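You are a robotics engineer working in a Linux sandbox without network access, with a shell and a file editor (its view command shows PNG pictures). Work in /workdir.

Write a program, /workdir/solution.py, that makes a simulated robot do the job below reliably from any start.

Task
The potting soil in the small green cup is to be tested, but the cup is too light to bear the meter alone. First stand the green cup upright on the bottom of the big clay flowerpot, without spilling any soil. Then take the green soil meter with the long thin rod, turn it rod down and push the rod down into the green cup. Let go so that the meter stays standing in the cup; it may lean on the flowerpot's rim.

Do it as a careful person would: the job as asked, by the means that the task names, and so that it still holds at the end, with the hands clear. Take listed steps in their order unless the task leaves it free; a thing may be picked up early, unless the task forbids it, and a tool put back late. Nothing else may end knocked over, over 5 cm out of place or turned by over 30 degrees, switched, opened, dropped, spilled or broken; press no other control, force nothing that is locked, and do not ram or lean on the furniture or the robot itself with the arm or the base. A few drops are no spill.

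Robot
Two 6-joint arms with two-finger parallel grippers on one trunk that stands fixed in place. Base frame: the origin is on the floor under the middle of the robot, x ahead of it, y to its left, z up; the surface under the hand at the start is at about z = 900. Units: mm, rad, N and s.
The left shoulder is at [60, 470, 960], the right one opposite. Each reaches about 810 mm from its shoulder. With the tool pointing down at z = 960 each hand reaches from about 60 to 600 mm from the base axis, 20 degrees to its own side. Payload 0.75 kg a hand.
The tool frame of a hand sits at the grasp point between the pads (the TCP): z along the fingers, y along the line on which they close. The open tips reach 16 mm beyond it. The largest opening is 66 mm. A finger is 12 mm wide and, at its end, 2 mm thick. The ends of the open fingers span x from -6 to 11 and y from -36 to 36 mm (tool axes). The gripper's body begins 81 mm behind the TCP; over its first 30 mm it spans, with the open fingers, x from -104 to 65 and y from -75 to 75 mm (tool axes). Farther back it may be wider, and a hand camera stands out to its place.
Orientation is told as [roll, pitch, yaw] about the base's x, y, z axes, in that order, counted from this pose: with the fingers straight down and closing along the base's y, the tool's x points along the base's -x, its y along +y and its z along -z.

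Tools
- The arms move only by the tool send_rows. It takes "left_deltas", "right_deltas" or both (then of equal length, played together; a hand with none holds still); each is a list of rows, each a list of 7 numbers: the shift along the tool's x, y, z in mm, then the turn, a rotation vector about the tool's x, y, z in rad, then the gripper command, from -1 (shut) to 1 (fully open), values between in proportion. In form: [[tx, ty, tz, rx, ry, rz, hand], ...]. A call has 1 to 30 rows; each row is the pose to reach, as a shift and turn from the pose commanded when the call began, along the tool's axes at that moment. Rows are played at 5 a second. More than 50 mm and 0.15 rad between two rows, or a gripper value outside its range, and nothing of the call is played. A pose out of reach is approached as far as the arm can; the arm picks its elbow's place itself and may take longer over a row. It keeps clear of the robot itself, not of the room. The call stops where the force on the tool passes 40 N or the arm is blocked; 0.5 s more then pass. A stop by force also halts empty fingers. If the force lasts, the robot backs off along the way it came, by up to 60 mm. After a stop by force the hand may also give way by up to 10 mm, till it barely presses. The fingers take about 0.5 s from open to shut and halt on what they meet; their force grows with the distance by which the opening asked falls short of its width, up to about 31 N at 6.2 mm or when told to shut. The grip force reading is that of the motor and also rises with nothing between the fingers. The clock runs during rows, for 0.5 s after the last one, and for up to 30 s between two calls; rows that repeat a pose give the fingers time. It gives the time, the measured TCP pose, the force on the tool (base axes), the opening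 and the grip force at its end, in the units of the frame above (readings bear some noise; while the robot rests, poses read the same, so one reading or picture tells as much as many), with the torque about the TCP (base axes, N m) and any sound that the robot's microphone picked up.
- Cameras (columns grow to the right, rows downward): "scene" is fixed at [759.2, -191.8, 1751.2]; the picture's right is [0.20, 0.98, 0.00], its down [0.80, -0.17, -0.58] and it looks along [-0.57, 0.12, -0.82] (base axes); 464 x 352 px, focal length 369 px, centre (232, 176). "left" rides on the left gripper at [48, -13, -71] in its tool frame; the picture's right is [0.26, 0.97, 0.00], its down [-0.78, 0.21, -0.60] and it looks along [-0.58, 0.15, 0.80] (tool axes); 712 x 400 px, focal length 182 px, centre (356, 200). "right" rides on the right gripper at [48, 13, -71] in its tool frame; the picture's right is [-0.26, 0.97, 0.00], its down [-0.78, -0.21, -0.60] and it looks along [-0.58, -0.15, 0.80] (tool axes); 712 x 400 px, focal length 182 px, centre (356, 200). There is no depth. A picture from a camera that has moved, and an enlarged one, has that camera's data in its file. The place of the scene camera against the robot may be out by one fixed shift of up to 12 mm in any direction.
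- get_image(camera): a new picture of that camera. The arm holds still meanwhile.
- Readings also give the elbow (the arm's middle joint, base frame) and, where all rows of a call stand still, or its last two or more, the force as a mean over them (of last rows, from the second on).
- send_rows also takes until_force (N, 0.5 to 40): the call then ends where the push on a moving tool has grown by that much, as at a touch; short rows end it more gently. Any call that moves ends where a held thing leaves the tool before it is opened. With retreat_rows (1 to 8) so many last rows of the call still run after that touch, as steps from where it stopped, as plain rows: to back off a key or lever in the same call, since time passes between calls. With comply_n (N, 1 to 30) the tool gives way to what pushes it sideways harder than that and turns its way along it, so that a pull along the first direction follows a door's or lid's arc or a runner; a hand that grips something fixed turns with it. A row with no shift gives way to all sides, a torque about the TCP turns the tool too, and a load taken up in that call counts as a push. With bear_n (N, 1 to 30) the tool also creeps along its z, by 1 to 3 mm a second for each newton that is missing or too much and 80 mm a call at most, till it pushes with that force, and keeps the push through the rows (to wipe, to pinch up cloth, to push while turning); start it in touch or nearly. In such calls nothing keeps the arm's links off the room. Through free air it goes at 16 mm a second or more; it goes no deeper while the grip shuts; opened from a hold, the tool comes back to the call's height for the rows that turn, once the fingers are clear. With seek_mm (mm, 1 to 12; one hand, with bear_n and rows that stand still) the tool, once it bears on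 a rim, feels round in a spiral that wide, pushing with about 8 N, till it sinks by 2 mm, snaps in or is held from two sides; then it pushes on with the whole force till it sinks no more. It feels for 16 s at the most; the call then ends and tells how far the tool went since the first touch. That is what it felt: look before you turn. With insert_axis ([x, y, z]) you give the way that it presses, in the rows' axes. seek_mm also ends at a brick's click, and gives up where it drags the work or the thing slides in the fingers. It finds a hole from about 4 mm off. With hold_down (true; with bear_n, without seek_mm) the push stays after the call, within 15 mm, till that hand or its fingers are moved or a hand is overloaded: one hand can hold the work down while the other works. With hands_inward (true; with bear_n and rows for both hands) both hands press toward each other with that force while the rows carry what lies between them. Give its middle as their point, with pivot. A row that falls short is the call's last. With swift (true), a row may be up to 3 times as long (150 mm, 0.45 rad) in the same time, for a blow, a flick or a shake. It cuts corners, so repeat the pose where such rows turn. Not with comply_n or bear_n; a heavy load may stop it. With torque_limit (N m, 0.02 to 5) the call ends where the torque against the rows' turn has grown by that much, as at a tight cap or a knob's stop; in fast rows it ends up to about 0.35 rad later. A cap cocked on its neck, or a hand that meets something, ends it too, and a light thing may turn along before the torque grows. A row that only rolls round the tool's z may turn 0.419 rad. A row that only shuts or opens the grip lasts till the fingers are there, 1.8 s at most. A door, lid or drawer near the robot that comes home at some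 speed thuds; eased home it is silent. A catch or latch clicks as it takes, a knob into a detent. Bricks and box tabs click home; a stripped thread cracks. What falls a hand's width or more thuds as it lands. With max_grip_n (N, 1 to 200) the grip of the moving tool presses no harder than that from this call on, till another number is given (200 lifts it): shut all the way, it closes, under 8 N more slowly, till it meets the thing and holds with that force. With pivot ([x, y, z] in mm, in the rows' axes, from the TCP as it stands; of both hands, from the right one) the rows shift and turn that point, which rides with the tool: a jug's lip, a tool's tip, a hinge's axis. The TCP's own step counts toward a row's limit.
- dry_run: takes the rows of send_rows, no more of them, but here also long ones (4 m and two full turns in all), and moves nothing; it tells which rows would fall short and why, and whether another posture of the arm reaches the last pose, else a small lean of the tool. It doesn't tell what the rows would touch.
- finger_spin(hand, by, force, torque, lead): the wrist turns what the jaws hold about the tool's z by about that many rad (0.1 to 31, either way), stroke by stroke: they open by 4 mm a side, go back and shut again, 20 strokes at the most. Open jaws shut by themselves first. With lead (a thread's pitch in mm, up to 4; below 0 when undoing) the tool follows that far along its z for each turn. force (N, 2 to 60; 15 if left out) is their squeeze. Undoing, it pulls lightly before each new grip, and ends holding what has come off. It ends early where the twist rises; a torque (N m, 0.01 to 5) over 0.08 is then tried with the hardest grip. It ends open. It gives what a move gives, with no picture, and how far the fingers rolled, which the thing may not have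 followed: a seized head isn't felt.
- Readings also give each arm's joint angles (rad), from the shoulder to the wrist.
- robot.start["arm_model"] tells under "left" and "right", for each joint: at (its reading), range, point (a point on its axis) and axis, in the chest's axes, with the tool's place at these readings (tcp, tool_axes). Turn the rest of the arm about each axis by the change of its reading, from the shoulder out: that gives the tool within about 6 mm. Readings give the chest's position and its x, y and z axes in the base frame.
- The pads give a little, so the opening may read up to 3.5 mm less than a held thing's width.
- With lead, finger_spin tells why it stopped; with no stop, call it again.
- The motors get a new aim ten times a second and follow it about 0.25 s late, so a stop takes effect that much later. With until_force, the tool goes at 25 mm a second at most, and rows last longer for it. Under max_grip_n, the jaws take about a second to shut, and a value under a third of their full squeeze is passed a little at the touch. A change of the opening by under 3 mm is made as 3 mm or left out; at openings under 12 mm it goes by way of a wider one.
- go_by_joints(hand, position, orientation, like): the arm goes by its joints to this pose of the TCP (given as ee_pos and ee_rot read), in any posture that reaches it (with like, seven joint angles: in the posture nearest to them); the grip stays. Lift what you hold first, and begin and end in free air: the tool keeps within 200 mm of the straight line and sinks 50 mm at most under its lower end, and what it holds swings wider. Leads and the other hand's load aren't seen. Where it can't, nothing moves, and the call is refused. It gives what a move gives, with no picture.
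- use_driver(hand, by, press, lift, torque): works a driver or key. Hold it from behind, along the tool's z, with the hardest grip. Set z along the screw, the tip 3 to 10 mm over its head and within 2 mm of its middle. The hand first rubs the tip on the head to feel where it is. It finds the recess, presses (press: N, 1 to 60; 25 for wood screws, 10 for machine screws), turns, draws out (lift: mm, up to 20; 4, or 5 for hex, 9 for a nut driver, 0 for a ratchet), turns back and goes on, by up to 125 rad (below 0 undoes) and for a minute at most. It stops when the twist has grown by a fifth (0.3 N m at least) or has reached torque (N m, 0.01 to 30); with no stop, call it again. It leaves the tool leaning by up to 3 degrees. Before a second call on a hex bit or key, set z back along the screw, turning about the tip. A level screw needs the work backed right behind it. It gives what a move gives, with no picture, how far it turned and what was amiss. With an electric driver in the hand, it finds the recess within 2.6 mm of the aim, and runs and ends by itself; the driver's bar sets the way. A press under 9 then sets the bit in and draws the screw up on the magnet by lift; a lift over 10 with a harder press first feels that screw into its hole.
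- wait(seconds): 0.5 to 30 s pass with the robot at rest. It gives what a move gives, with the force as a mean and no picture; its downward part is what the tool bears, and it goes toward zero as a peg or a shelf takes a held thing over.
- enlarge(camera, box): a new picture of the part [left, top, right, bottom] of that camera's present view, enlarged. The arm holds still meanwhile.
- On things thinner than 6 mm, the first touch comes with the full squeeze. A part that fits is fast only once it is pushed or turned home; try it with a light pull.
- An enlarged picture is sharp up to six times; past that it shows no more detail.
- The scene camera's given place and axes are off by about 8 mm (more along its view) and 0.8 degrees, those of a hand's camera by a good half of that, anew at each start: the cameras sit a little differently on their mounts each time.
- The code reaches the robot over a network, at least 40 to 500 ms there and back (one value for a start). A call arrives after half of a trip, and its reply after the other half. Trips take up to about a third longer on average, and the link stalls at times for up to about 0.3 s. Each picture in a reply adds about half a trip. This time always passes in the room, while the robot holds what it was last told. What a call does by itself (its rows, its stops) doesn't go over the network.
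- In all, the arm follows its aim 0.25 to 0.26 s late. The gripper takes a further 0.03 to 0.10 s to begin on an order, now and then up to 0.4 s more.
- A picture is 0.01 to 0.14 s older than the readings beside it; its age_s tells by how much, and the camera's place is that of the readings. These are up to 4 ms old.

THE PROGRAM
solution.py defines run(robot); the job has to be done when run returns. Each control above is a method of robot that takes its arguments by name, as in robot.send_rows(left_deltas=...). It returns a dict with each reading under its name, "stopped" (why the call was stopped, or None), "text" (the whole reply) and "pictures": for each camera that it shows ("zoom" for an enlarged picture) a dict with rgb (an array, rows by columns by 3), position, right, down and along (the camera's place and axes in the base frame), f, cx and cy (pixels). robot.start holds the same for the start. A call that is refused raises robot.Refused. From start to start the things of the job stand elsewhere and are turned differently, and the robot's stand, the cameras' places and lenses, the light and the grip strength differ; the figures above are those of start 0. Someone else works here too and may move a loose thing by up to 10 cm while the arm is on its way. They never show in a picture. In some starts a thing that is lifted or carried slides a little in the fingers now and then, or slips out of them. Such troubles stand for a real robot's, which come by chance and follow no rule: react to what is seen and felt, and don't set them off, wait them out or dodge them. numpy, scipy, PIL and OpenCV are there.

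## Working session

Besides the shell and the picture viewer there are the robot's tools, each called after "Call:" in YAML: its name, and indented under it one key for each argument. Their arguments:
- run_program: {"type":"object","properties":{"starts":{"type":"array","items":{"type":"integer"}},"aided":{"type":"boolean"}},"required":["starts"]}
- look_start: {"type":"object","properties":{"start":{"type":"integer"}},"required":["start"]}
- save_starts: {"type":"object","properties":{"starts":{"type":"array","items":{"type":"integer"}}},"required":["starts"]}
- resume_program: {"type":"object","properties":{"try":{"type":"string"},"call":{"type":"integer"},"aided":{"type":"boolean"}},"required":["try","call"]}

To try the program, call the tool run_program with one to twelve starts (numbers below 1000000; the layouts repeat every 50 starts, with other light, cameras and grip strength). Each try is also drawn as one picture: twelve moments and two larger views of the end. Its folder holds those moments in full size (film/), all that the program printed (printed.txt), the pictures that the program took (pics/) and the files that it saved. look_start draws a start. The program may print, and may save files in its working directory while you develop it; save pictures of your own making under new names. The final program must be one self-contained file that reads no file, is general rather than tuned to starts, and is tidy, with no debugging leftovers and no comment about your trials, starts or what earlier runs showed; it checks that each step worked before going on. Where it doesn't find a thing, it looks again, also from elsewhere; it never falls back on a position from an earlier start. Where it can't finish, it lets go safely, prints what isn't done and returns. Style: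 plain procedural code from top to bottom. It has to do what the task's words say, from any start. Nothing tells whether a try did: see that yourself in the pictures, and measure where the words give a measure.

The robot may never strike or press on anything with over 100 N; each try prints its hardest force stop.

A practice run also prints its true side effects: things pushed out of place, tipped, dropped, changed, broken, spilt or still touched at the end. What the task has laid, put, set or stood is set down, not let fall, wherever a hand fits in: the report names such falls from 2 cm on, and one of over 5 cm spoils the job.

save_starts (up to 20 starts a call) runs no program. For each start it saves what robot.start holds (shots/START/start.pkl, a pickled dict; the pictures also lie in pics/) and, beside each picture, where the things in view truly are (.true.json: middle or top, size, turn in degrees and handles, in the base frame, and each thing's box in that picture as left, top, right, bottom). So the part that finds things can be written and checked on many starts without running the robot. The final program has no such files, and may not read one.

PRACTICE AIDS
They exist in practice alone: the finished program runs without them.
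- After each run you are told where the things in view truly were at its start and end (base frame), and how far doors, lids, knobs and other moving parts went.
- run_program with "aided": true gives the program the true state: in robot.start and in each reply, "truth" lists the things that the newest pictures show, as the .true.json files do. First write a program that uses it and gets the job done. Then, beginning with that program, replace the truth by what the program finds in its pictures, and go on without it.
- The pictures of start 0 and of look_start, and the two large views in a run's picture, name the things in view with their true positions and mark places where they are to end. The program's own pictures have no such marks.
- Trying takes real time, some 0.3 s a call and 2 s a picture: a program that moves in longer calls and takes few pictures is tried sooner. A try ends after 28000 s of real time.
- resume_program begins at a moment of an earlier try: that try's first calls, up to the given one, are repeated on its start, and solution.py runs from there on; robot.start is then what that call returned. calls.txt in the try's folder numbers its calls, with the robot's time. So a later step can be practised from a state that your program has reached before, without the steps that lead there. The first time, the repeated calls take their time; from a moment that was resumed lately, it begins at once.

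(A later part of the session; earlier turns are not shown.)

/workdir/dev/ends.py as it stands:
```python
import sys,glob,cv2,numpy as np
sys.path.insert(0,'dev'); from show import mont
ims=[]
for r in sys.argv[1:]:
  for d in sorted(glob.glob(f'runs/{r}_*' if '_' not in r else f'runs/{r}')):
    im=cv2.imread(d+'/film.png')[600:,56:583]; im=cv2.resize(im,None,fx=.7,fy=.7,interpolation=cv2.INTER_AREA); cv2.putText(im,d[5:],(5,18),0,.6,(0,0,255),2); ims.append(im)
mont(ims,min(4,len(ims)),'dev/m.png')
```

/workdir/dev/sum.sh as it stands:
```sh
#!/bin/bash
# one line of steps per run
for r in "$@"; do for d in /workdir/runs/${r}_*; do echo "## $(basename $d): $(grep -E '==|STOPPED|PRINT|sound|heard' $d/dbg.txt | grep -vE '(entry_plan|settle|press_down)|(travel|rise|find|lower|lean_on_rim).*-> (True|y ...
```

Call:
run_program:
  starts: [1,2,3,4,5,6]
  aided: true

```text
start 1: the program ran to its end; ended at 104 s after 78 calls; force stops 0; side effects: none; picture: runs/010_start1/film.png
truly, at the start (base frame, mm): soil cup middle [349.0, 240.0, 943.0], turned -39.0 degrees; soil moisture meter middle [376.0, -182.0, 911.0], turned 62.0 degrees; soil cup top [349.0, 240.0, 904.0], turned -39.0 degrees; clay plant pot middle [337.0, 86.0, 970.0], turned 175.0 degrees; orange half middle [570.0, 200.0, 918.0], turned -90.0 degrees; orange half middle [570.0, 115.0, 918.0], turned -90.0 degrees; orange half middle [570.0, 30.0, 918.0], turned -90.0 degrees; lemon half middle [660.0, 200.0, 914.0], turned -90.0 degrees; lemon half middle [660.0, 115.0, 914.0], turned -90.0 degrees; lever citrus press middle [690.0, 380.0, 1077.0], turned -90.0 degrees; vacuum release key middle [605.0, 600.0, 1017.0], slid to -0.0 (shut 0.0, open 3.0); baking unit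 top drawer middle [426.0, 430.0, 708.0], slid to 0.0 (shut 0.0, open 405.0); juice glass middle [770.0, 200.0, 948.0], turned -90.0 degrees; vacuum pump knob middle [620.0, 640.0, 1077.0], slid to -0.0 (shut 0.0, open 30.0); nut cracker ram middle [700.0, -180.0, 1035.0], slid to 0.1 (shut 0.0, open 47.0); lever nut cracker middle [650.0, -180.0, 985.0], turned -90.0 degrees
truly, at the end (base frame, mm): soil cup middle [343.0, 81.0, 951.0], turned 3.0 degrees; clay pot top [337.0, 86.0, 908.0], turned 175.0 degrees; soil moisture meter middle [350.0, 52.0, 1009.0], turned 105.0 degrees; soil cup top [343.0, 81.0, 912.0], turned 3.0 degrees; coffee mill crank middle [640.0, -518.0, 1109.0], turned to -0.0 degrees (shut 0.0, open 360.0); vacuum jar lid middle [616.0, 641.0, 1011.0], turned to 0.0 degrees (shut 0.0, open 100.0); coffee mill drawer middle [615.0, -460.0, 931.0], slid to 0.0 (shut 0.0, open 75.0); hand coffee mill middle [640.0, -460.0, 986.0], turned -90.0 degrees; sponge middle [500.0, -750.0, 916.0]; vacuum storage jar middle [626.0, 640.0, 951.0], turned -90.0 degrees; clay plant pot middle [337.0, 86.0, 970.0], turned 175.0 degrees; washed lettuce heart middle [618.0, -639.0, 921.0], turned -90.0 degrees; orange half middle [570.0, 200.0, 918.0], turned -90.0 degrees
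truly, parts that move: vacuum release key slides from 0 (shut) to 3 (open) mm: -0 at the start, -0 to -0 on the way, -0 at the end; baking unit top drawer slides from 0 (shut) to 405 (open) mm: 0 at the start, 0 to 0 on the way, 0 at the end; vacuum pump knob slides from 0 (shut) to 30 (open) mm: -0 at the start, -0 to -0 on the way, -0 at the end; nut cracker ram slides from 0 (shut) to 47 (open) mm: 0.1 at the start, 0.1 to 0.1 on the way, 0.1 at the end; coffee mill crank turns from 0 (shut) to 360 (open) degrees: -0 at the start, -0 to -0 on the way, -0 at the end; coffee mill drawer slides from 0 (shut) to 75 (open) mm: 0 at the start, 0 to 0 on the way, 0 at the end; citrus press ram slides from 0 (shut) to 90 (open) mm: 0 at the start, 0 to 0 on the way, 0 at the end; vacuum jar lid turns from 0 (shut) to 100 (open) degrees: 0 at the start, 0 to 0 on the way, 0 at the end

start 2: the program ran to its end; ended at 126 s after 102 calls; force stops 0; side effects: none; picture: runs/010_start2/film.png
truly, at the start (base frame, mm): soil cup middle [393.0, 255.0, 943.0], turned 77.0 degrees; clay pot top [350.0, 110.0, 908.0], turned -90.0 degrees; soil moisture meter middle [321.0, -183.0, 911.0], turned -31.0 degrees; soil cup top [393.0, 255.0, 904.0], turned 77.0 degrees; clay plant pot middle [350.0, 110.0, 970.0], turned -90.0 degrees; orange half middle [570.0, 80.0, 918.0], turned -90.0 degrees; orange half middle [570.0, 250.0, 918.0], turned -90.0 degrees; orange half middle [570.0, 165.0, 918.0], turned -90.0 degrees; nut cracker ram middle [700.0, -130.0, 1035.0], slid to 0.1 (shut 0.0, open 47.0); lever nut cracker middle [650.0, -130.0, 985.0], turned -90.0 degrees; nut cracker lever middle [694.0, -160.0, 1152.0], turned to 0.1 degrees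 (shut 0.0, open 90.0); citrus press ram middle [700.0, 430.0, 1191.0], slid to 0.0 (shut 0.0, open 90.0); lemon half middle [660.0, 250.0, 914.0], turned -90.0 degrees
truly, at the end (base frame, mm): soil cup middle [355.0, 104.0, 951.0], turned 84.0 degrees; clay pot top [350.0, 110.0, 908.0], turned -90.0 degrees; soil moisture meter middle [369.0, 66.0, 1017.0], turned 108.0 degrees; soil cup top [355.0, 104.0, 912.0], turned 84.0 degrees; coffee mill crank middle [640.0, -468.0, 1109.0], turned to -0.0 degrees (shut 0.0, open 360.0); sponge middle [500.0, -700.0, 916.0]; coffee mill drawer middle [615.0, -410.0, 931.0], slid to 0.0 (shut 0.0, open 75.0); hand coffee mill middle [640.0, -410.0, 986.0], turned -90.0 degrees; washed lettuce heart middle [618.0, -589.0, 921.0], turned -90.0 degrees; clay plant pot middle [350.0, 110.0, 970.0], turned -90.0 degrees; vacuum jar lid middle [616.0, 691.0, 1011.0], turned to 0.0 degrees (shut 0.0, open 100.0)
truly, parts that move: nut cracker ram slides from 0 (shut) to 47 (open) mm: 0.1 at the start, 0.1 to 0.1 on the way, 0.1 at the end; nut cracker lever turns from 0 (shut) to 90 (open) degrees: 0.1 at the start, 0.1 to 0.1 on the way, 0.1 at the end; citrus press ram slides from 0 (shut) to 90 (open) mm: 0 at the start, 0 to 0 on the way, 0 at the end; coffee mill crank turns from 0 (shut) to 360 (open) degrees: -0 at the start, -0 to -0 on the way, -0 at the end; coffee mill drawer slides from 0 (shut) to 75 (open) mm: 0 at the start, 0 to 0 on the way, 0 at the end; vacuum jar lid turns from 0 (shut) to 100 (open) degrees: 0 at the start, 0 to 0 on the way, 0 at the end; vacuum pump knob slides from 0 (shut) to 30 (open) mm: -0 at the start, -0 to -0 on the way, -0 at the end; vacuum release key slides from 0 (shut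) to 3 (open) mm: -0 at the start, -0 to -0 on the way, -0 at the end

start 3: the program ran to its end; ended at 102 s after 68 calls; force stops 0; side effects: none; picture: runs/010_start3/film.png
truly, at the start (base frame, mm): soil cup middle [416.0, 331.0, 943.0], turned 163.0 degrees; soil moisture meter middle [375.0, -110.0, 911.0], turned 131.0 degrees; soil cup top [416.0, 331.0, 904.0], turned 163.0 degrees; clay plant pot middle [350.0, 110.0, 970.0], turned -90.0 degrees; coffee mill crank middle [640.0, -468.0, 1109.0], turned to -0.0 degrees (shut 0.0, open 360.0); orange half middle [570.0, 250.0, 918.0], turned -90.0 degrees; sponge middle [500.0, -700.0, 916.0]; coffee mill drawer middle [615.0, -410.0, 931.0], slid to 0.0 (shut 0.0, open 75.0); hand coffee mill middle [640.0, -410.0, 986.0], turned -90.0 degrees; orange half middle [570.0, 165.0, 918.0], turned -90.0 degrees; washed lettuce heart middle [618.0, -589.0, 921.0], turned -90.0 degrees; citrus press ram middle [700.0, 430.0, 1191.0], slid to 0.0 (shut 0.0, open 90.0); orange half middle [570.0, 80.0, 918.0], turned -90.0 degrees
truly, at the end (base frame, mm): soil cup middle [354.0, 103.0, 951.0], turned 110.0 degrees; clay pot top [350.0, 110.0, 908.0], turned -90.0 degrees; soil moisture meter middle [361.0, 63.0, 1017.0], turned 100.0 degrees; soil cup top [354.0, 103.0, 912.0], turned 110.0 degrees; coffee mill crank middle [640.0, -468.0, 1109.0], turned to -0.0 degrees (shut 0.0, open 360.0); coffee mill drawer middle [615.0, -410.0, 931.0], slid to 0.0 (shut 0.0, open 75.0); hand coffee mill middle [640.0, -410.0, 986.0], turned -90.0 degrees; clay plant pot middle [350.0, 110.0, 970.0], turned -90.0 degrees; vacuum jar lid middle [616.0, 691.0, 1011.0], turned to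 0.0 degrees (shut 0.0, open 100.0); washed lettuce heart middle [618.0, -589.0, 921.0], turned -90.0 degrees; orange half middle [570.0, 250.0, 918.0], turned -90.0 degrees; vacuum storage jar middle [626.0, 690.0, 951.0], turned -90.0 degrees
truly, parts that move: coffee mill crank turns from 0 (shut) to 360 (open) degrees: -0 at the start, -0 to -0 on the way, -0 at the end; coffee mill drawer slides from 0 (shut) to 75 (open) mm: 0 at the start, 0 to 0 on the way, 0 at the end; citrus press ram slides from 0 (shut) to 90 (open) mm: 0 at the start, 0 to 0 on the way, 0 at the end; vacuum release key slides from 0 (shut) to 3 (open) mm: -0 at the start, -0 to -0 on the way, -0 at the end; vacuum jar lid turns from 0 (shut) to 100 (open) degrees: 0 at the start, 0 to 0 on the way, 0 at the end; nut cracker lever turns from 0 (shut) to 90 (open) degrees: 0.1 at the start, 0.1 to 0.1 on the way, 0.1 at the end; vacuum pump knob slides from 0 (shut) to 30 (open) mm: -0 at the start, -0 to -0 on the way, -0 at the end

start 4: the program ran to its end; ended at 117 s after 70 calls; force stops 0; side effects: none; picture: runs/010_start4/film.png
truly, at the start (base frame, mm): soil cup middle [366.0, 249.0, 943.0], turned -8.0 degrees; soil moisture meter middle [357.0, -192.0, 911.0], turned 159.0 degrees; soil cup top [366.0, 249.0, 904.0], turned -8.0 degrees; clay plant pot middle [350.0, 10.0, 970.0], turned -90.0 degrees; orange half middle [570.0, 150.0, 918.0], turned -90.0 degrees; orange half middle [570.0, -20.0, 918.0], turned -90.0 degrees; orange half middle [570.0, 65.0, 918.0], turned -90.0 degrees; lemon half middle [660.0, 150.0, 914.0], turned -90.0 degrees; lemon half middle [660.0, 65.0, 914.0], turned -90.0 degrees
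truly, at the end (base frame, mm): soil cup middle [356.0, 4.0, 951.0], turned -27.0 degrees; clay pot top [350.0, 10.0, 908.0], turned -90.0 degrees; soil moisture meter middle [367.0, -33.0, 1016.0], turned 97.0 degrees; soil cup top [356.0, 4.0, 912.0], turned -27.0 degrees; vacuum pump knob middle [620.0, 590.0, 1077.0], slid to -0.0 (shut 0.0, open 30.0); coffee mill crank middle [640.0, -568.0, 1109.0], turned to -0.0 degrees (shut 0.0, open 360.0); vacuum jar lid middle [616.0, 591.0, 1011.0], turned to 0.0 degrees (shut 0.0, open 100.0); coffee mill drawer middle [615.0, -510.0, 931.0], slid to 0.0 (shut 0.0, open 75.0); hand coffee mill middle [640.0, -510.0, 986.0], turned -90.0 degrees; vacuum storage jar middle [626.0, 590.0, 951.0], turned -90.0 degrees; washed lettuce heart middle [618.0, -689.0, 921.0], turned -90.0 degrees; sponge middle [500.0, -800.0, 916.0]
truly, parts that move: coffee mill drawer slides from 0 (shut) to 75 (open) mm: 0 at the start, 0 to 0 on the way, 0 at the end; nut cracker lever turns from 0 (shut) to 90 (open) degrees: 0.1 at the start, 0.1 to 0.1 on the way, 0.1 at the end; vacuum jar lid turns from 0 (shut) to 100 (open) degrees: 0 at the start, 0 to 0 on the way, 0 at the end; vacuum pump knob slides from 0 (shut) to 30 (open) mm: -0 at the start, -0 to -0 on the way, -0 at the end; citrus press ram slides from 0 (shut) to 90 (open) mm: 0 at the start, 0 to 0 on the way, 0 at the end; nut cracker ram slides from 0 (shut) to 47 (open) mm: 0.1 at the start, 0.1 to 0.1 on the way, 0.1 at the end; vacuum release key slides from 0 (shut) to 3 (open) mm: -0 at the start, -0 to -0 on the way, -0 at the end; coffee mill crank turns from 0 (shut) to 360 (open) degrees: -0 at the start, -0 to -0 on the way, -0 at the end

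start 5: the program ran to its end; ended at 114 s after 79 calls; force stops 0; side effects: none; picture: runs/010_start5/film.png
truly, at the start (base frame, mm): soil cup middle [466.0, 198.0, 943.0], turned -10.0 degrees; soil moisture meter middle [399.0, -200.0, 911.0], turned 6.0 degrees; clay plant pot middle [400.0, 60.0, 970.0], turned -90.0 degrees; orange half middle [620.0, 200.0, 918.0], turned -90.0 degrees; orange half middle [620.0, 115.0, 918.0], turned -90.0 degrees; orange half middle [620.0, 30.0, 918.0], turned -90.0 degrees; lemon half middle [710.0, 200.0, 914.0], turned -90.0 degrees; lemon half middle [710.0, 115.0, 914.0], turned -90.0 degrees
truly, at the end (base frame, mm): soil cup middle [406.0, 54.0, 951.0], turned 5.0 degrees; clay pot top [400.0, 60.0, 908.0], turned -90.0 degrees; soil moisture meter middle [413.0, 23.0, 1011.0], turned 93.0 degrees; soil cup top [406.0, 54.0, 912.0], turned 5.0 degrees; coffee mill crank middle [690.0, -518.0, 1109.0], turned to -0.0 degrees (shut 0.0, open 360.0); coffee mill drawer middle [665.0, -460.0, 931.0], slid to 0.0 (shut 0.0, open 75.0); hand coffee mill middle [690.0, -460.0, 986.0], turned -90.0 degrees; sponge middle [550.0, -750.0, 916.0]
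truly, parts that move: coffee mill drawer slides from 0 (shut) to 75 (open) mm: 0 at the start, 0 to 0 on the way, 0 at the end; baking unit top drawer slides from 0 (shut) to 405 (open) mm: 0 at the start, 0 to 0 on the way, 0 at the end; vacuum release key slides from 0 (shut) to 3 (open) mm: -0 at the start, -0 to -0 on the way, -0 at the end; citrus press ram slides from 0 (shut) to 90 (open) mm: 0 at the start, 0 to 0 on the way, 0 at the end; nut cracker ram slides from 0 (shut) to 47 (open) mm: 0.1 at the start, 0.1 to 0.1 on the way, 0.1 at the end; nut cracker lever turns from 0 (shut) to 90 (open) degrees: 0.1 at the start, 0.1 to 0.1 on the way, 0.1 at the end; vacuum jar lid turns from 0 (shut) to 100 (open) degrees: 0 at the start, 0 to 0 on the way, 0 at the end; vacuum pump knob slides from 0 (shut) to 30 (open) mm: -0 at the start, -0 to -0 on the way, -0 at the end

start 6: the program ran to its end; ended at 106 s after 71 calls; force stops 0; side effects: none; picture: runs/010_start6/film.png
truly, at the start (base frame, mm): soil cup middle [283.0, 172.0, 943.0], turned -45.0 degrees; clay pot top [405.0, -5.0, 908.0], turned -78.0 degrees; soil moisture meter middle [333.0, -227.0, 911.0], turned 140.0 degrees; soil cup top [283.0, 172.0, 904.0], turned -45.0 degrees; clay plant pot middle [405.0, -5.0, 970.0], turned -78.0 degrees; orange half middle [570.0, 150.0, 918.0], turned -90.0 degrees; orange half middle [570.0, 65.0, 918.0], turned -90.0 degrees; lemon half middle [660.0, 150.0, 914.0], turned -90.0 degrees; citrus press ram middle [700.0, 330.0, 1191.0], slid to 0.0 (shut 0.0, open 90.0); lemon half middle [660.0, 65.0, 914.0], turned -90.0 degrees; nut cracker ram middle [700.0, -230.0, 1035.0], slid to 0.1 (shut 0.0, open 47.0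)
truly, at the end (base frame, mm): soil cup middle [410.0, -11.0, 951.0], turned 10.0 degrees; clay pot top [405.0, -5.0, 908.0], turned -78.0 degrees; soil moisture meter middle [410.0, -48.0, 1016.0], turned 90.0 degrees; soil cup top [410.0, -11.0, 912.0], turned 10.0 degrees; coffee mill crank middle [640.0, -568.0, 1109.0], turned to -0.0 degrees (shut 0.0, open 360.0); vacuum jar lid middle [616.0, 591.0, 1011.0], turned to 0.0 degrees (shut 0.0, open 100.0); coffee mill drawer middle [615.0, -510.0, 931.0], slid to 0.0 (shut 0.0, open 75.0); hand coffee mill middle [640.0, -510.0, 986.0], turned -90.0 degrees; vacuum storage jar middle [626.0, 590.0, 951.0], turned -90.0 degrees; washed lettuce heart middle [618.0, -689.0, 921.0], turned -90.0 degrees
truly, parts that move: citrus press ram slides from 0 (shut) to 90 (open) mm: 0 at the start, 0 to 0 on the way, 0 at the end; nut cracker ram slides from 0 (shut) to 47 (open) mm: 0.1 at the start, 0.1 to 0.1 on the way, 0.1 at the end; coffee mill drawer slides from 0 (shut) to 75 (open) mm: 0 at the start, 0 to 0 on the way, 0 at the end; nut cracker lever turns from 0 (shut) to 90 (open) degrees: 0.1 at the start, 0.1 to 0.1 on the way, 0.1 at the end; coffee mill crank turns from 0 (shut) to 360 (open) degrees: -0 at the start, -0 to -0 on the way, -0 at the end; vacuum jar lid turns from 0 (shut) to 100 (open) degrees: 0 at the start, 0 to 0 on the way, 0 at the end; vacuum pump knob slides from 0 (shut) to 30 (open) mm: -0 at the start, -0 to -0 on the way, -0 at the end
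```

```bash
cd /workdir; dev/sum.sh 010; python3 dev/ends.py 010
```

```text
## 010_start1: 17 lift left cup:True;17 pick left cup:True;17 fetch cup:left;28 cup_in_pot :True;28 stand_cup left:True;31 cup_in_pot :True;36 pick right meter:False;36 fetch meter:None;39 cup_in_pot :True;53 lift right meter:True;53 pick right meter:True;53 fetch meter:right;76 meter_in_cup :True;76 stand_meter right:True;
lean 19 tip [341.3  80.6 913.4] cup room 6.858603299284468
   [76] right track ok meter [ 352.4   46.7 1008.5] tilt 24.5 true [350.0, 51.0, 1010.0] t117 tip [342.6  91.2 908.4]
   [39] scene track ok cup [340.8  81.  951.1] tilt 0.1 true [343.0, 80.0, 951.0] t0
## 010_start2: 23 set_down left cup:None;23 lift left cup:False;23 pick left cup:False;23 fetch cup:None;39 lift left cup:True;39 pick left cup:True;39 fetch cup:left;51 cup_in_pot :True;51 stand_cup left:True;55 cup_in_pot :True;60 pick right meter:False;60 fetch meter:None;63 cup_in_pot :True;77 lift right meter:True;77 pick right meter:True;77 fetch meter:right;100 meter_in_cup :True;100 stand_meter right:True;
lean 20 tip [350.4 105.5 911.1] cup room 3.8410931410570828
   [100] right track ok meter [ 364.1   67.8 1016.2] tilt 22.2 true [369.0, 66.0, 1017.0] t113 tip [351.1 107.3 914.4]
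   [63] scene track ok cup [351.  107.8 952.4] tilt 0.6 true [355.0, 104.0, 951.0] t0
## 010_start3: 16 lift left cup:True;16 pick left cup:True;16 fetch cup:left;27 cup_in_pot :True;27 stand_cup left:True;30 cup_in_pot :True;44 lift right meter:True;44 pick right meter:True;44 fetch meter:right;66 meter_in_cup :True;66 stand_meter right:True;
lean 19 tip [349.4  97.7 911. ] cup room 3.799139365455771
   [66] right track ok meter [ 357.2   61.8 1015.3] tilt 20.7 true [361.0, 63.0, 1016.0] t112 tip [352.  100.3 912.4]
   [30] scene track ok cup [348.4 103.6 951. ] tilt 0.1 true [354.0, 102.0, 951.0] t0
## 010_start4: 17 lift left cup:True;17 pick left cup:True;17 fetch cup:left;28 cup_in_pot :True;28 stand_cup left:True;32 cup_in_pot :True;46 lift right meter:True;46 pick right meter:True;46 fetch meter:right;68 meter_in_cup :True;68 stand_meter right:True;
lean 19 tip [353.3  12.1 914.6] cup room 7.375496575576671
   [68] right track ok meter [ 362.5  -25.5 1016.7] tilt 21.4 true [366.0, -34.0, 1016.0] t111 tip [358.   14.3 914.3]
   [32] scene track ok cup [352.2  12.  951.4] tilt 0.0 true [356.0, 4.0, 951.0] t0
## 010_start5: 17 lift left cup:True;17 pick left cup:True;17 fetch cup:left;28 cup_in_pot :True;28 stand_cup left:True;32 cup_in_pot :True;37 pick right meter:False;37 fetch meter:None;40 cup_in_pot :True;54 lift right meter:True;54 pick right meter:True;54 fetch meter:right;77 meter_in_cup :True;77 stand_meter right:True;
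lean 19 tip [401.8  57.8 915. ] cup room 7.1198109602311295
   [77] right track ok meter [ 405.    27.6 1014.4] tilt 26.0 true [413.0, 22.0, 1012.0] t114 tip [399.   75.4 915.5]
   [40] scene track ok cup [402.4  58.2 951.7] tilt 0.1 true [406.0, 54.0, 951.0] t0
## 010_start6: 18 lift left cup:True;18 pick left cup:True;18 fetch cup:left;29 cup_in_pot :True;29 stand_cup left:True;33 cup_in_pot :True;47 lift right meter:True;47 pick right meter:True;47 fetch meter:right;69 meter_in_cup :True;69 stand_meter right:True;
lean 20 tip [406.9  -7.8 915.7] cup room 5.668047228429484
   [69] right track ok meter [ 405.3  -45.3 1016.9] tilt 23.0 true [411.0, -48.0, 1016.0] t113 tip [405.1  -2.3 915.6]
   [33] scene track ok cup [405.4  -7.  952.5] tilt 0.6 true [410.0, -11.0, 951.0] t0
```

View /workdir/dev/m.png

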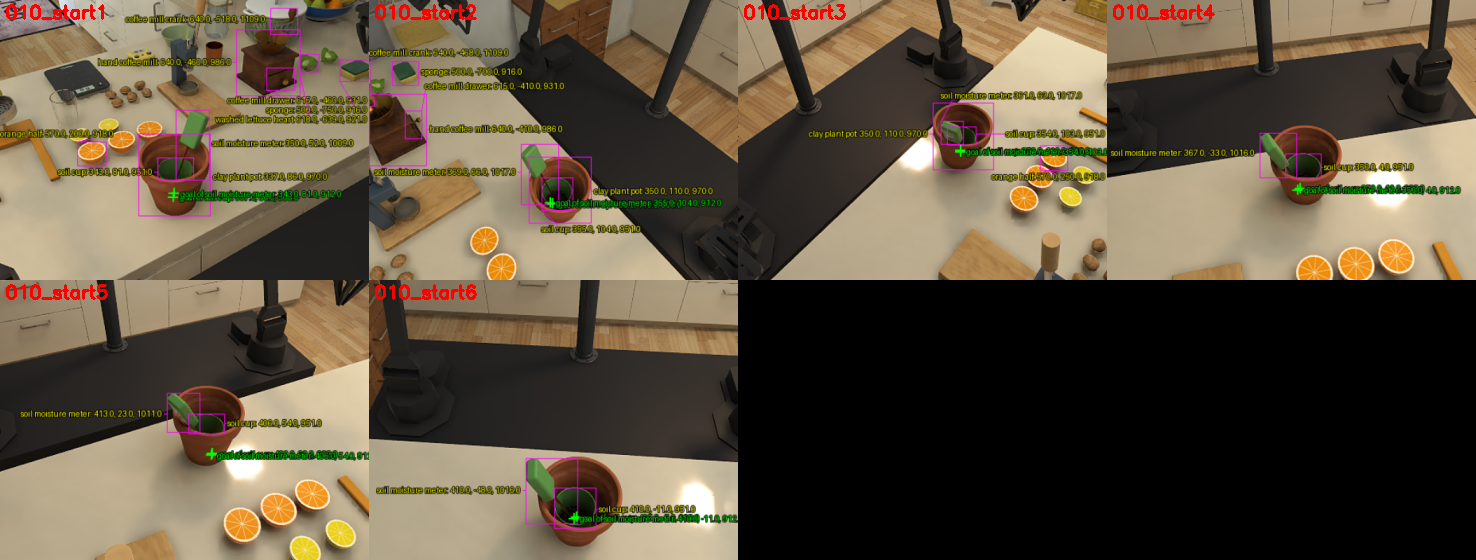

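```bash
cd /workdir; sed -n '/before shut/,/lift left cup/p' runs/010_start2/dbg.txt | head -24 | cut -c1-200; cat > dev/slides.sh <<'EOF'
#!/bin/bash
# in-hand depth over time per run
for r in "$@"; do for d in /workdir/runs/${r}_*; do echo "$(basename $d): $(grep -E 'in_fingers|shut' $d/dbg.txt | grep -v 'before' | sed -E 's/.*\] shut.*/|/; s/.*\[([0-9]+)\] (.)[a-z]* in_fingers ok (.).* depth ([-0-9.]+).*/\3\4/; s/.*\[([0-9]+)\] (.)[a-z]* in_fingers NO.*/NO-\2\1/' | tr '\n' ' ')"; done; done
EOF
chmod +x dev/slides.sh; dev/slides.sh 010
```

```text
[11] before shut [378.3 290.2 980.2] F [ 1.  -0.5  6.1] w 29.9 q [-29  77  93  -1  72 -58]
[12] shut [378.4 289.9 979.5] F [ 3.9 -0.8 10.4] w 3.4 q [-29  77  93  -1  72 -59]
   [13] left in_fingers ok cup [390.9 254.8 943.1] tilt 1.8 true [390.0, 255.0, 944.0] t2 inhand [  6.8 -33.8  80.6] ax [  0.3  -1.2 -57.3] depth 17.1 err [ 2.4 -1.5  1.7] [-0.9  0.   0.8]
[14] lifted [ 377.6  290.  1006.6] F [ 0.3  0.4 -9.1] w 2.6 q [-29  77  88  -1  80 -59]
   [15] left in_fingers ok cup [389.3 256.1 960.2] tilt 1.9 true [389.0, 257.0, 961.0] t2 inhand [  4.3 -32.6  89.7] ax [  2.5  -2.2 -57.2] depth 8.7 err [ 2.4 -1.5  1.7] [-0.9  0.   0.8]
   [17] left in_fingers ok cup [395.6 252.9 961. ] tilt 1.8 true [395.0, 253.0, 961.0] t2 inhand [  4.1 -32.3  89.8] ax [  2.6  -2.4 -57.2] depth 8.8 err [ 2.4 -1.5  1.7] [-0.9  0.   0.8]
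[18] press 11.1 [384.7 289.3 997.6] F [ 1.3 -0.6  5. ] w 2.7 q [-28  77  89  -2  76 -54]
[19] press 3.2 [385.  289.2 989.7] F [ 1.1 -1.4  5.3] w 2.7 q [-28  77  90  -2  75 -54]
[20] press 0.9 [386.4 289.1 987.4] F [ 5.5 -2.5 15.1] w 2.7 q [-28  76  90  -2  74 -54]
[21] press 0.8 [386.6 289.  987.3] F [ 7.7 -3.3 19.2] w 2.7 q [-28  77  91  -2  74 -54]
[21 t24] == press_down left cup -> 0.7594634575950749
[23 t28] == rise left -> True
[23 t28] == set_down left cup -> None
[23 t28] == lift left cup -> False
[33] before shut [380.9 287.5 981.1] F [0.7 0.4 6.1] w 29.8 q [-29  77  92  -1  72 -58]
[34] shut [381.  287.3 979.5] F [-3.5  1.8  3.7] w 2.0 q [-29  77  92  -1  72 -58]
   [35] left in_fingers ok cup [394.5 254.1 942. ] tilt 0.4 true [395.0, 254.0, 943.0] t0 inhand [  5.  -31.6  81.7] ax [  0.1  -2.7 -57.2] depth 15.9 err [ 1.4 -1.5  1.8] [-0.7 -0.   1.1]
[36] lifted [ 379.7  287.9 1007.6] F [-0.9  1.6 -9.5] w 2.0 q [-29  77  87  -1  80 -58]
   [37] left in_fingers ok cup [391.6 255.6 968.4] tilt 2.5 true [392.0, 256.0, 969.0] t3 inhand [  5.1 -30.9  82.3] ax [  0.1  -3.3 -57.2] depth 15.9 err [ 1.4 -1.5  1.8] [-0.7 -0.   1.1]
[38] lifted [ 377.4  290.6 1159.2] F [ -3.9   3.4 -11.3] w 2.0 q [-29  78  59  -1 104 -58]
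   [39] left in_fingers ok cup [ 392.   256.8 1122.3] tilt 2.2 true [391.0, 258.0, 1123.0] t2 inhand [  5.  -30.5  82.4] ax [  0.2  -3.6 -57.2] depth 15.9 err [ 1.4 -1.5  1.8] [-0.7 -0.   1.1]
[39 t44] == lift left cup -> True
[71] before shut [ 346.8 -145.4  922.1] F [0.9 4.2 6.5] w 66.0 q [ 60  60  85 -29  68 105]
[72] shut [ 347.1 -145.7  920.8] F [0.8 3.3 6.8] w 43.0 q [ 60  60  85 -29  67 105]
010_start1: | c16.0 c16.0 c16.0 c15.9 c15.7 c15.9 c15.6 | m11.7 m11.7 m11.8 m11.6 m11.6 m11.9 m12.0 m11.9 m12.0 m11.9 m12.1 m12.1 m12.6 
010_start2: | c17.1 c8.7 c8.8 | c15.9 c15.9 c15.9 c14.8 c14.7 c14.8 c14.8 | m11.8 m11.9 m12.0 m8.7 m8.7 m9.4 m9.4 m9.3 m9.4 m9.3 m9.5 m9.3 m9.9 
010_start3: | c17.0 c16.8 c16.8 c16.9 c16.7 c16.7 c17.1 | m12.8 m12.9 m12.9 m12.8 m12.9 m12.9 m13.0 m13.1 m13.0 m13.2 m13.0 m13.1 m13.2 
010_start4: | c16.7 c16.7 c16.9 c15.4 c15.4 c15.3 c15.3 | m12.3 m12.4 m12.7 m12.6 m12.4 m12.7 m12.6 m12.7 m12.7 m12.7 m12.7 m12.5 m12.9 
010_start5: | c16.8 c16.5 c12.7 c13.2 c13.4 c13.5 c13.8 | m12.0 m12.1 m12.2 m12.0 m11.7 m12.1 m12.1 m12.1 m12.2 m12.2 m12.2 m11.9 m12.2 
010_start6: | c16.9 c16.6 c16.7 c15.6 c15.5 c15.5 c15.4 | m11.4 m11.4 m11.5 m11.3 m11.3 m11.8 m11.9 m11.9 m11.9 m11.7 m12.1 m12.0 m12.5 
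```

Call:
run_program:
  starts: [7,15,23,22,13,21]
  aided: true

```text
start 7: the program ran to its end; ended at 148 s after 108 calls; force stops 1, the hardest at 40 N; side effects: none; picture: runs/011_start7/film.png
truly, at the start (base frame, mm): soil cup middle [289.0, 226.0, 943.0], turned -162.0 degrees; clay pot top [412.0, -18.0, 908.0], turned -176.0 degrees; soil moisture meter middle [450.0, -287.0, 911.0], turned -84.0 degrees; soil cup top [289.0, 226.0, 904.0], turned -162.0 degrees; clay plant pot middle [412.0, -18.0, 970.0], turned -176.0 degrees; orange half middle [570.0, 150.0, 918.0], turned -90.0 degrees; orange half middle [570.0, -20.0, 918.0], turned -90.0 degrees; orange half middle [570.0, 65.0, 918.0], turned -90.0 degrees; lemon half middle [660.0, 150.0, 914.0], turned -90.0 degrees; lemon half middle [660.0, 65.0, 914.0], turned -90.0 degrees; lever citrus press middle [690.0, 330.0, 1077.0], turned -90.0 degrees; vacuum jar lid middle [616.0, 591.0, 1011.0], turned to 0.0 degrees (shut 0.0, open 100.0)
truly, at the end (base frame, mm): soil cup middle [415.0, -19.0, 951.0], turned -68.0 degrees; clay pot top [411.0, -11.0, 908.0], turned -176.0 degrees; soil moisture meter middle [421.0, -60.0, 1016.0], turned 92.0 degrees; soil cup top [415.0, -19.0, 912.0], turned -68.0 degrees; vacuum jar lid middle [616.0, 591.0, 1011.0], turned to 0.0 degrees (shut 0.0, open 100.0); coffee mill crank middle [640.0, -568.0, 1109.0], turned to -0.0 degrees (shut 0.0, open 360.0); coffee mill drawer middle [615.0, -510.0, 931.0], slid to 0.0 (shut 0.0, open 75.0); hand coffee mill middle [640.0, -510.0, 986.0], turned -90.0 degrees; vacuum storage jar middle [626.0, 590.0, 951.0], turned -90.0 degrees
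truly, parts that move: vacuum jar lid turns from 0 (shut) to 100 (open) degrees: 0 at the start, 0 to 0 on the way, 0 at the end; coffee mill drawer slides from 0 (shut) to 75 (open) mm: 0 at the start, 0 to 0 on the way, 0 at the end; nut cracker lever turns from 0 (shut) to 90 (open) degrees: 0.1 at the start, 0.1 to 0.1 on the way, 0.1 at the end; vacuum release key slides from 0 (shut) to 3 (open) mm: -0 at the start, -0 to -0 on the way, -0 at the end; nut cracker ram slides from 0 (shut) to 47 (open) mm: 0.1 at the start, 0.1 to 0.1 on the way, 0.1 at the end; coffee mill crank turns from 0 (shut) to 360 (open) degrees: -0 at the start, -0 to -0 on the way, -0 at the end; vacuum pump knob slides from 0 (shut) to 30 (open) mm: -0 at the start, -0 to -0 on the way, -0 at the end; citrus press ram slides from 0 (shut) to 90 (open) mm: 0 at the start, 0 to 0 on the way, 0 at the end

start 15: the program ran to its end; ended at 194 s after 147 calls; force stops 0; side effects: none; picture: runs/011_start15/film.png
truly, at the start (base frame, mm): soil cup middle [317.0, 216.0, 943.0], turned 107.0 degrees; soil moisture meter middle [412.0, -271.0, 911.0], turned -105.0 degrees; soil cup top [317.0, 216.0, 904.0], turned 107.0 degrees; clay plant pot middle [460.0, -30.0, 970.0], turned -25.0 degrees; orange half middle [620.0, 150.0, 918.0], turned -90.0 degrees; orange half middle [620.0, 65.0, 918.0], turned -90.0 degrees; orange half middle [620.0, -20.0, 918.0], turned -90.0 degrees; lemon half middle [710.0, 150.0, 914.0], turned -90.0 degrees; lemon half middle [710.0, 65.0, 914.0], turned -90.0 degrees
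truly, at the end (base frame, mm): soil cup middle [319.0, 185.0, 943.0], turned 90.0 degrees; clay pot top [460.0, -30.0, 908.0], turned -25.0 degrees; soil moisture meter middle [412.0, -271.0, 911.0], turned -105.0 degrees; soil cup top [319.0, 185.0, 904.0], turned 90.0 degrees; clay plant pot middle [460.0, -30.0, 970.0], turned -25.0 degrees; orange half middle [620.0, 150.0, 918.0], turned -90.0 degrees; orange half middle [620.0, 65.0, 918.0], turned -90.0 degrees; coffee mill crank middle [690.0, -568.0, 1109.0], turned to -0.0 degrees (shut 0.0, open 360.0); orange half middle [620.0, -20.0, 918.0], turned -90.0 degrees; lemon half middle [710.0, 150.0, 914.0], turned -90.0 degrees; coffee mill drawer middle [665.0, -510.0, 931.0], slid to 0.0 (shut 0.0, open 75.0); lemon half middle [710.0, 65.0, 914.0], turned -90.0 degrees; hand coffee mill middle [690.0, -510.0, 986.0], turned -90.0 degrees
truly, parts that move: vacuum jar lid turns from 0 (shut) to 100 (open) degrees: 0 at the start, 0 to 0 on the way, 0 at the end; coffee mill drawer slides from 0 (shut) to 75 (open) mm: 0 at the start, 0 to 0 on the way, 0 at the end; baking unit top drawer slides from 0 (shut) to 405 (open) mm: 0 at the start, 0 to 0 on the way, 0 at the end; coffee mill crank turns from 0 (shut) to 360 (open) degrees: -0 at the start, -0 to -0 on the way, -0 at the end; citrus press ram slides from 0 (shut) to 90 (open) mm: 0 at the start, 0 to 0 on the way, 0 at the end; vacuum release key slides from 0 (shut) to 3 (open) mm: -0 at the start, -0 to -0 on the way, -0 at the end
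Not done: cup

start 23: the program ran to its end; ended at 145 s after 110 calls; force stops 0; side effects: none; picture: runs/011_start23/film.png
truly, at the start (base frame, mm): soil cup middle [336.0, 355.0, 943.0], turned 159.0 degrees; clay pot top [398.0, 127.0, 908.0], turned -179.0 degrees; soil moisture meter middle [426.0, -117.0, 911.0], turned -144.0 degrees; soil cup top [336.0, 355.0, 904.0], turned 159.0 degrees; clay plant pot middle [398.0, 127.0, 970.0], turned -179.0 degrees; coffee mill crank middle [690.0, -468.0, 1109.0], turned to -0.0 degrees (shut 0.0, open 360.0); sponge middle [550.0, -700.0, 916.0]; orange half middle [620.0, 250.0, 918.0], turned -90.0 degrees; coffee mill drawer middle [665.0, -410.0, 931.0], slid to 0.0 (shut 0.0, open 75.0); orange half middle [620.0, 165.0, 918.0], turned -90.0 degrees; hand coffee mill middle [690.0, -410.0, 986.0], turned -90.0 degrees
truly, at the end (base frame, mm): soil cup middle [405.0, 123.0, 951.0], turned -120.0 degrees; clay pot top [398.0, 127.0, 908.0], turned -180.0 degrees; soil moisture meter middle [409.0, 88.0, 1012.0], turned 101.0 degrees; soil cup top [405.0, 123.0, 912.0], turned -120.0 degrees; coffee mill crank middle [690.0, -468.0, 1109.0], turned to -0.0 degrees (shut 0.0, open 360.0); clay plant pot middle [398.0, 127.0, 970.0], turned -180.0 degrees; sponge middle [550.0, -700.0, 916.0]; coffee mill drawer middle [665.0, -410.0, 931.0], slid to 0.0 (shut 0.0, open 75.0); hand coffee mill middle [690.0, -410.0, 986.0], turned -90.0 degrees; washed lettuce heart middle [668.0, -589.0, 921.0], turned -90.0 degrees
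truly, parts that move: coffee mill crank turns from 0 (shut) to 360 (open) degrees: -0 at the start, -0 to -0 on the way, -0 at the end; coffee mill drawer slides from 0 (shut) to 75 (open) mm: 0 at the start, 0 to 0 on the way, 0 at the end; baking unit top drawer slides from 0 (shut) to 405 (open) mm: 0 at the start, 0 to 0 on the way, 0 at the end; vacuum jar lid turns from 0 (shut) to 100 (open) degrees: 0 at the start, 0 to 0 on the way, 0 at the end; vacuum release key slides from 0 (shut) to 3 (open) mm: -0 at the start, -0 to -0 on the way, -0 at the end; vacuum pump knob slides from 0 (shut) to 30 (open) mm: -0 at the start, -0 to -0 on the way, -0 at the end; nut cracker ram slides from 0 (shut) to 47 (open) mm: 0.1 at the start, 0.1 to 0.1 on the way, 0.1 at the end; nut cracker lever turns from 0 (shut) to 90 (open) degrees: 0.1 at the start, 0.1 to 0.1 on the way, 0.1 at the end

start 22: the program ran to its end; ended at 123 s after 79 calls; force stops 0; side effects: none; picture: runs/011_start22/film.png
truly, at the start (base frame, mm): soil cup middle [420.0, 370.0, 943.0], turned -28.0 degrees; clay pot top [478.0, 204.0, 908.0], turned 100.0 degrees; soil moisture meter middle [365.0, -162.0, 911.0], turned -48.0 degrees; soil cup top [420.0, 370.0, 904.0], turned -28.0 degrees; clay plant pot middle [478.0, 204.0, 970.0], turned 100.0 degrees; coffee mill crank middle [690.0, -468.0, 1109.0], turned to -0.0 degrees (shut 0.0, open 360.0); citrus press ram middle [750.0, 430.0, 1191.0], slid to 0.0 (shut 0.0, open 90.0); orange half middle [620.0, 250.0, 918.0], turned -90.0 degrees; vacuum release key middle [655.0, 650.0, 1017.0], slid to -0.0 (shut 0.0, open 3.0); sponge middle [550.0, -700.0, 916.0]; vacuum pump knob middle [670.0, 690.0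, 1077.0], slid to -0.0 (shut 0.0, open 30.0); coffee mill drawer middle [665.0, -410.0, 931.0], slid to 0.0 (shut 0.0, open 75.0); vacuum jar lid middle [666.0, 691.0, 1011.0], turned to 0.0 degrees (shut 0.0, open 100.0); orange half middle [620.0, 165.0, 918.0], turned -90.0 degrees; hand coffee mill middle [690.0, -410.0, 986.0], turned -90.0 degrees
truly, at the end (base frame, mm): soil cup middle [484.0, 200.0, 951.0], turned 5.0 degrees; clay pot top [478.0, 204.0, 908.0], turned 100.0 degrees; soil moisture meter middle [468.0, 174.0, 1006.0], turned 58.0 degrees; soil cup top [484.0, 200.0, 912.0], turned 5.0 degrees; clay plant pot middle [478.0, 204.0, 970.0], turned 100.0 degrees; coffee mill crank middle [690.0, -468.0, 1109.0], turned to -0.0 degrees (shut 0.0, open 360.0); sponge middle [550.0, -700.0, 916.0]; vacuum release key middle [655.0, 650.0, 1017.0], slid to -0.0 (shut 0.0, open 3.0); coffee mill drawer middle [665.0, -410.0, 931.0], slid to 0.0 (shut 0.0, open 75.0); vacuum pump knob middle [670.0, 690.0, 1077.0], slid to -0.0 (shut 0.0, open 30.0); hand coffee mill middle [690.0, -410.0, 986.0], turned -90.0 degrees; washed lettuce heart middle [668.0, -589.0, 921.0], turned -90.0 degrees; vacuum jar lid middle [666.0, 691.0, 1011.0], turned to 0.0 degrees (shut 0.0, open 100.0)
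truly, parts that move: coffee mill crank turns from 0 (shut) to 360 (open) degrees: -0 at the start, -0 to -0 on the way, -0 at the end; citrus press ram slides from 0 (shut) to 90 (open) mm: 0 at the start, 0 to 0 on the way, 0 at the end; vacuum release key slides from 0 (shut) to 3 (open) mm: -0 at the start, -0 to -0 on the way, -0 at the end; vacuum pump knob slides from 0 (shut) to 30 (open) mm: -0 at the start, -0 to -0 on the way, -0 at the end; coffee mill drawer slides from 0 (shut) to 75 (open) mm: 0 at the start, 0 to 0 on the way, 0 at the end; vacuum jar lid turns from 0 (shut) to 100 (open) degrees: 0 at the start, 0 to 0 on the way, 0 at the end; nut cracker ram slides from 0 (shut) to 47 (open) mm: 0.1 at the start, 0.1 to 0.1 on the way, 0.1 at the end; nut cracker lever turns from 0 (shut) to 90 (open) degrees: 0.1 at the start, 0.1 to 0.1 on the way, 0.1 at the end

start 13: the program ran to its end; ended at 96 s after 70 calls; force stops 0; side effects: none; picture: runs/011_start13/film.png
truly, at the start (base frame, mm): soil cup middle [404.0, 327.0, 943.0], turned 59.0 degrees; soil moisture meter middle [342.0, -64.0, 911.0], turned -47.0 degrees; clay plant pot middle [325.0, 145.0, 970.0], turned -171.0 degrees; coffee mill crank middle [640.0, -518.0, 1109.0], turned to -0.0 degrees (shut 0.0, open 360.0); coffee mill drawer middle [615.0, -460.0, 931.0], slid to 0.0 (shut 0.0, open 75.0); hand coffee mill middle [640.0, -460.0, 986.0], turned -90.0 degrees; sponge middle [500.0, -750.0, 916.0]; washed lettuce heart middle [618.0, -639.0, 921.0], turned -90.0 degrees
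truly, at the end (base frame, mm): soil cup middle [332.0, 140.0, 951.0], turned 76.0 degrees; clay pot top [325.0, 145.0, 908.0], turned -171.0 degrees; soil moisture meter middle [342.0, 102.0, 1016.0], turned 106.0 degrees; soil cup top [332.0, 140.0, 912.0], turned 76.0 degrees; coffee mill crank middle [640.0, -518.0, 1109.0], turned to -0.0 degrees (shut 0.0, open 360.0); vacuum release key middle [605.0, 600.0, 1017.0], slid to -0.0 (shut 0.0, open 3.0); vacuum pump knob middle [620.0, 640.0, 1077.0], slid to -0.0 (shut 0.0, open 30.0); clay plant pot middle [325.0, 145.0, 970.0], turned -171.0 degrees; vacuum jar lid middle [616.0, 641.0, 1011.0], turned to 0.0 degrees (shut 0.0, open 100.0); coffee mill drawer middle [615.0, -460.0, 931.0], slid to 0.0 (shut 0.0, open 75.0); hand coffee mill middle [640.0, -460.0, 986.0], turned -90.0 degrees; sponge middle [500.0, -750.0, 916.0]; vacuum storage jar middle [626.0, 640.0, 951.0], turned -90.0 degrees; washed lettuce heart middle [618.0, -639.0, 921.0], turned -90.0 degrees; orange half middle [570.0, 200.0, 918.0], turned -90.0 degrees
truly, parts that move: coffee mill crank turns from 0 (shut) to 360 (open) degrees: -0 at the start, -0 to -0 on the way, -0 at the end; coffee mill drawer slides from 0 (shut) to 75 (open) mm: 0 at the start, 0 to 0 on the way, 0 at the end; vacuum release key slides from 0 (shut) to 3 (open) mm: -0 at the start, -0 to -0 on the way, -0 at the end; citrus press ram slides from 0 (shut) to 90 (open) mm: 0 at the start, 0 to 0 on the way, 0 at the end; vacuum pump knob slides from 0 (shut) to 30 (open) mm: -0 at the start, -0 to -0 on the way, -0 at the end; vacuum jar lid turns from 0 (shut) to 100 (open) degrees: 0 at the start, 0 to 0 on the way, 0 at the end; baking unit top drawer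 slides from 0 (shut) to 405 (open) mm: 0 at the start, 0 to 0 on the way, 0 at the end; citrus press lever turns from 0 (shut) to 95 (open) degrees: 0 at the start, 0 to 0 on the way, 0 at the end

start 21: the program ran to its end; ended at 100 s after 67 calls; force stops 0; side effects: none; picture: runs/011_start21/film.png
truly, at the start (base frame, mm): soil cup middle [321.0, 366.0, 943.0], turned 176.0 degrees; clay pot top [333.0, 126.0, 908.0], turned 179.0 degrees; soil moisture meter middle [324.0, -108.0, 911.0], turned -85.0 degrees; soil cup top [321.0, 366.0, 904.0], turned 176.0 degrees; clay plant pot middle [333.0, 126.0, 970.0], turned 179.0 degrees; orange half middle [570.0, 250.0, 918.0], turned -90.0 degrees; coffee mill crank middle [640.0, -468.0, 1109.0], turned to -0.0 degrees (shut 0.0, open 360.0); orange half middle [570.0, 165.0, 918.0], turned -90.0 degrees; sponge middle [500.0, -700.0, 916.0]; coffee mill drawer middle [615.0, -410.0, 931.0], slid to 0.0 (shut 0.0, open 75.0); lemon half middle [660.0, 250.0, 914.0], turned -90.0 degrees; hand coffee mill middle [640.0, -410.0, 986.0], turned -90.0 degrees; orange half middle [570.0, 80.0, 918.0], turned -90.0 degrees; washed lettuce heart middle [618.0, -589.0, 921.0], turned -90.0 degrees; lemon half middle [660.0, 165.0, 914.0], turned -90.0 degrees; lever citrus press middle [690.0, 430.0, 1077.0], turned -90.0 degrees
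truly, at the end (base frame, mm): soil cup middle [339.0, 120.0, 951.0], turned -36.0 degrees; clay pot top [333.0, 126.0, 908.0], turned 179.0 degrees; soil moisture meter middle [354.0, 83.0, 1016.0], turned 114.0 degrees; soil cup top [339.0, 120.0, 912.0], turned -36.0 degrees; coffee mill crank middle [640.0, -468.0, 1109.0], turned to -0.0 degrees (shut 0.0, open 360.0); sponge middle [500.0, -700.0, 916.0]; clay plant pot middle [333.0, 126.0, 970.0], turned 179.0 degrees; coffee mill drawer middle [615.0, -410.0, 931.0], slid to 0.0 (shut 0.0, open 75.0); hand coffee mill middle [640.0, -410.0, 986.0], turned -90.0 degrees; vacuum jar lid middle [616.0, 691.0, 1011.0], turned to 0.0 degrees (shut 0.0, open 100.0); washed lettuce heart middle [618.0, -589.0, 921.0], turned -90.0 degrees; orange half middle [570.0, 250.0, 918.0], turned -90.0 degrees; vacuum storage jar middle [626.0, 690.0, 951.0], turned -90.0 degrees; citrus press lever middle [698.0, 394.0, 1359.0], turned to 0.0 degrees (shut 0.0, open 95.0); washed lettuce heart middle [615.0, -694.0, 917.0], turned -87.0 degrees
truly, parts that move: coffee mill crank turns from 0 (shut) to 360 (open) degrees: -0 at the start, -0 to -0 on the way, -0 at the end; coffee mill drawer slides from 0 (shut) to 75 (open) mm: 0 at the start, 0 to 0 on the way, 0 at the end; citrus press lever turns from 0 (shut) to 95 (open) degrees: 0 at the start, 0 to 0 on the way, 0 at the end; vacuum jar lid turns from 0 (shut) to 100 (open) degrees: 0 at the start, 0 to 0 on the way, 0 at the end; nut cracker ram slides from 0 (shut) to 47 (open) mm: 0.1 at the start, 0.1 to 0.1 on the way, 0.1 at the end; nut cracker lever turns from 0 (shut) to 90 (open) degrees: 0.1 at the start, 0.1 to 0.1 on the way, 0.1 at the end; vacuum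 pump knob slides from 0 (shut) to 30 (open) mm: -0 at the start, -0 to -0 on the way, -0 at the end; citrus press ram slides from 0 (shut) to 90 (open) mm: 0 at the start, 0 to 0 on the way, 0 at the end
```

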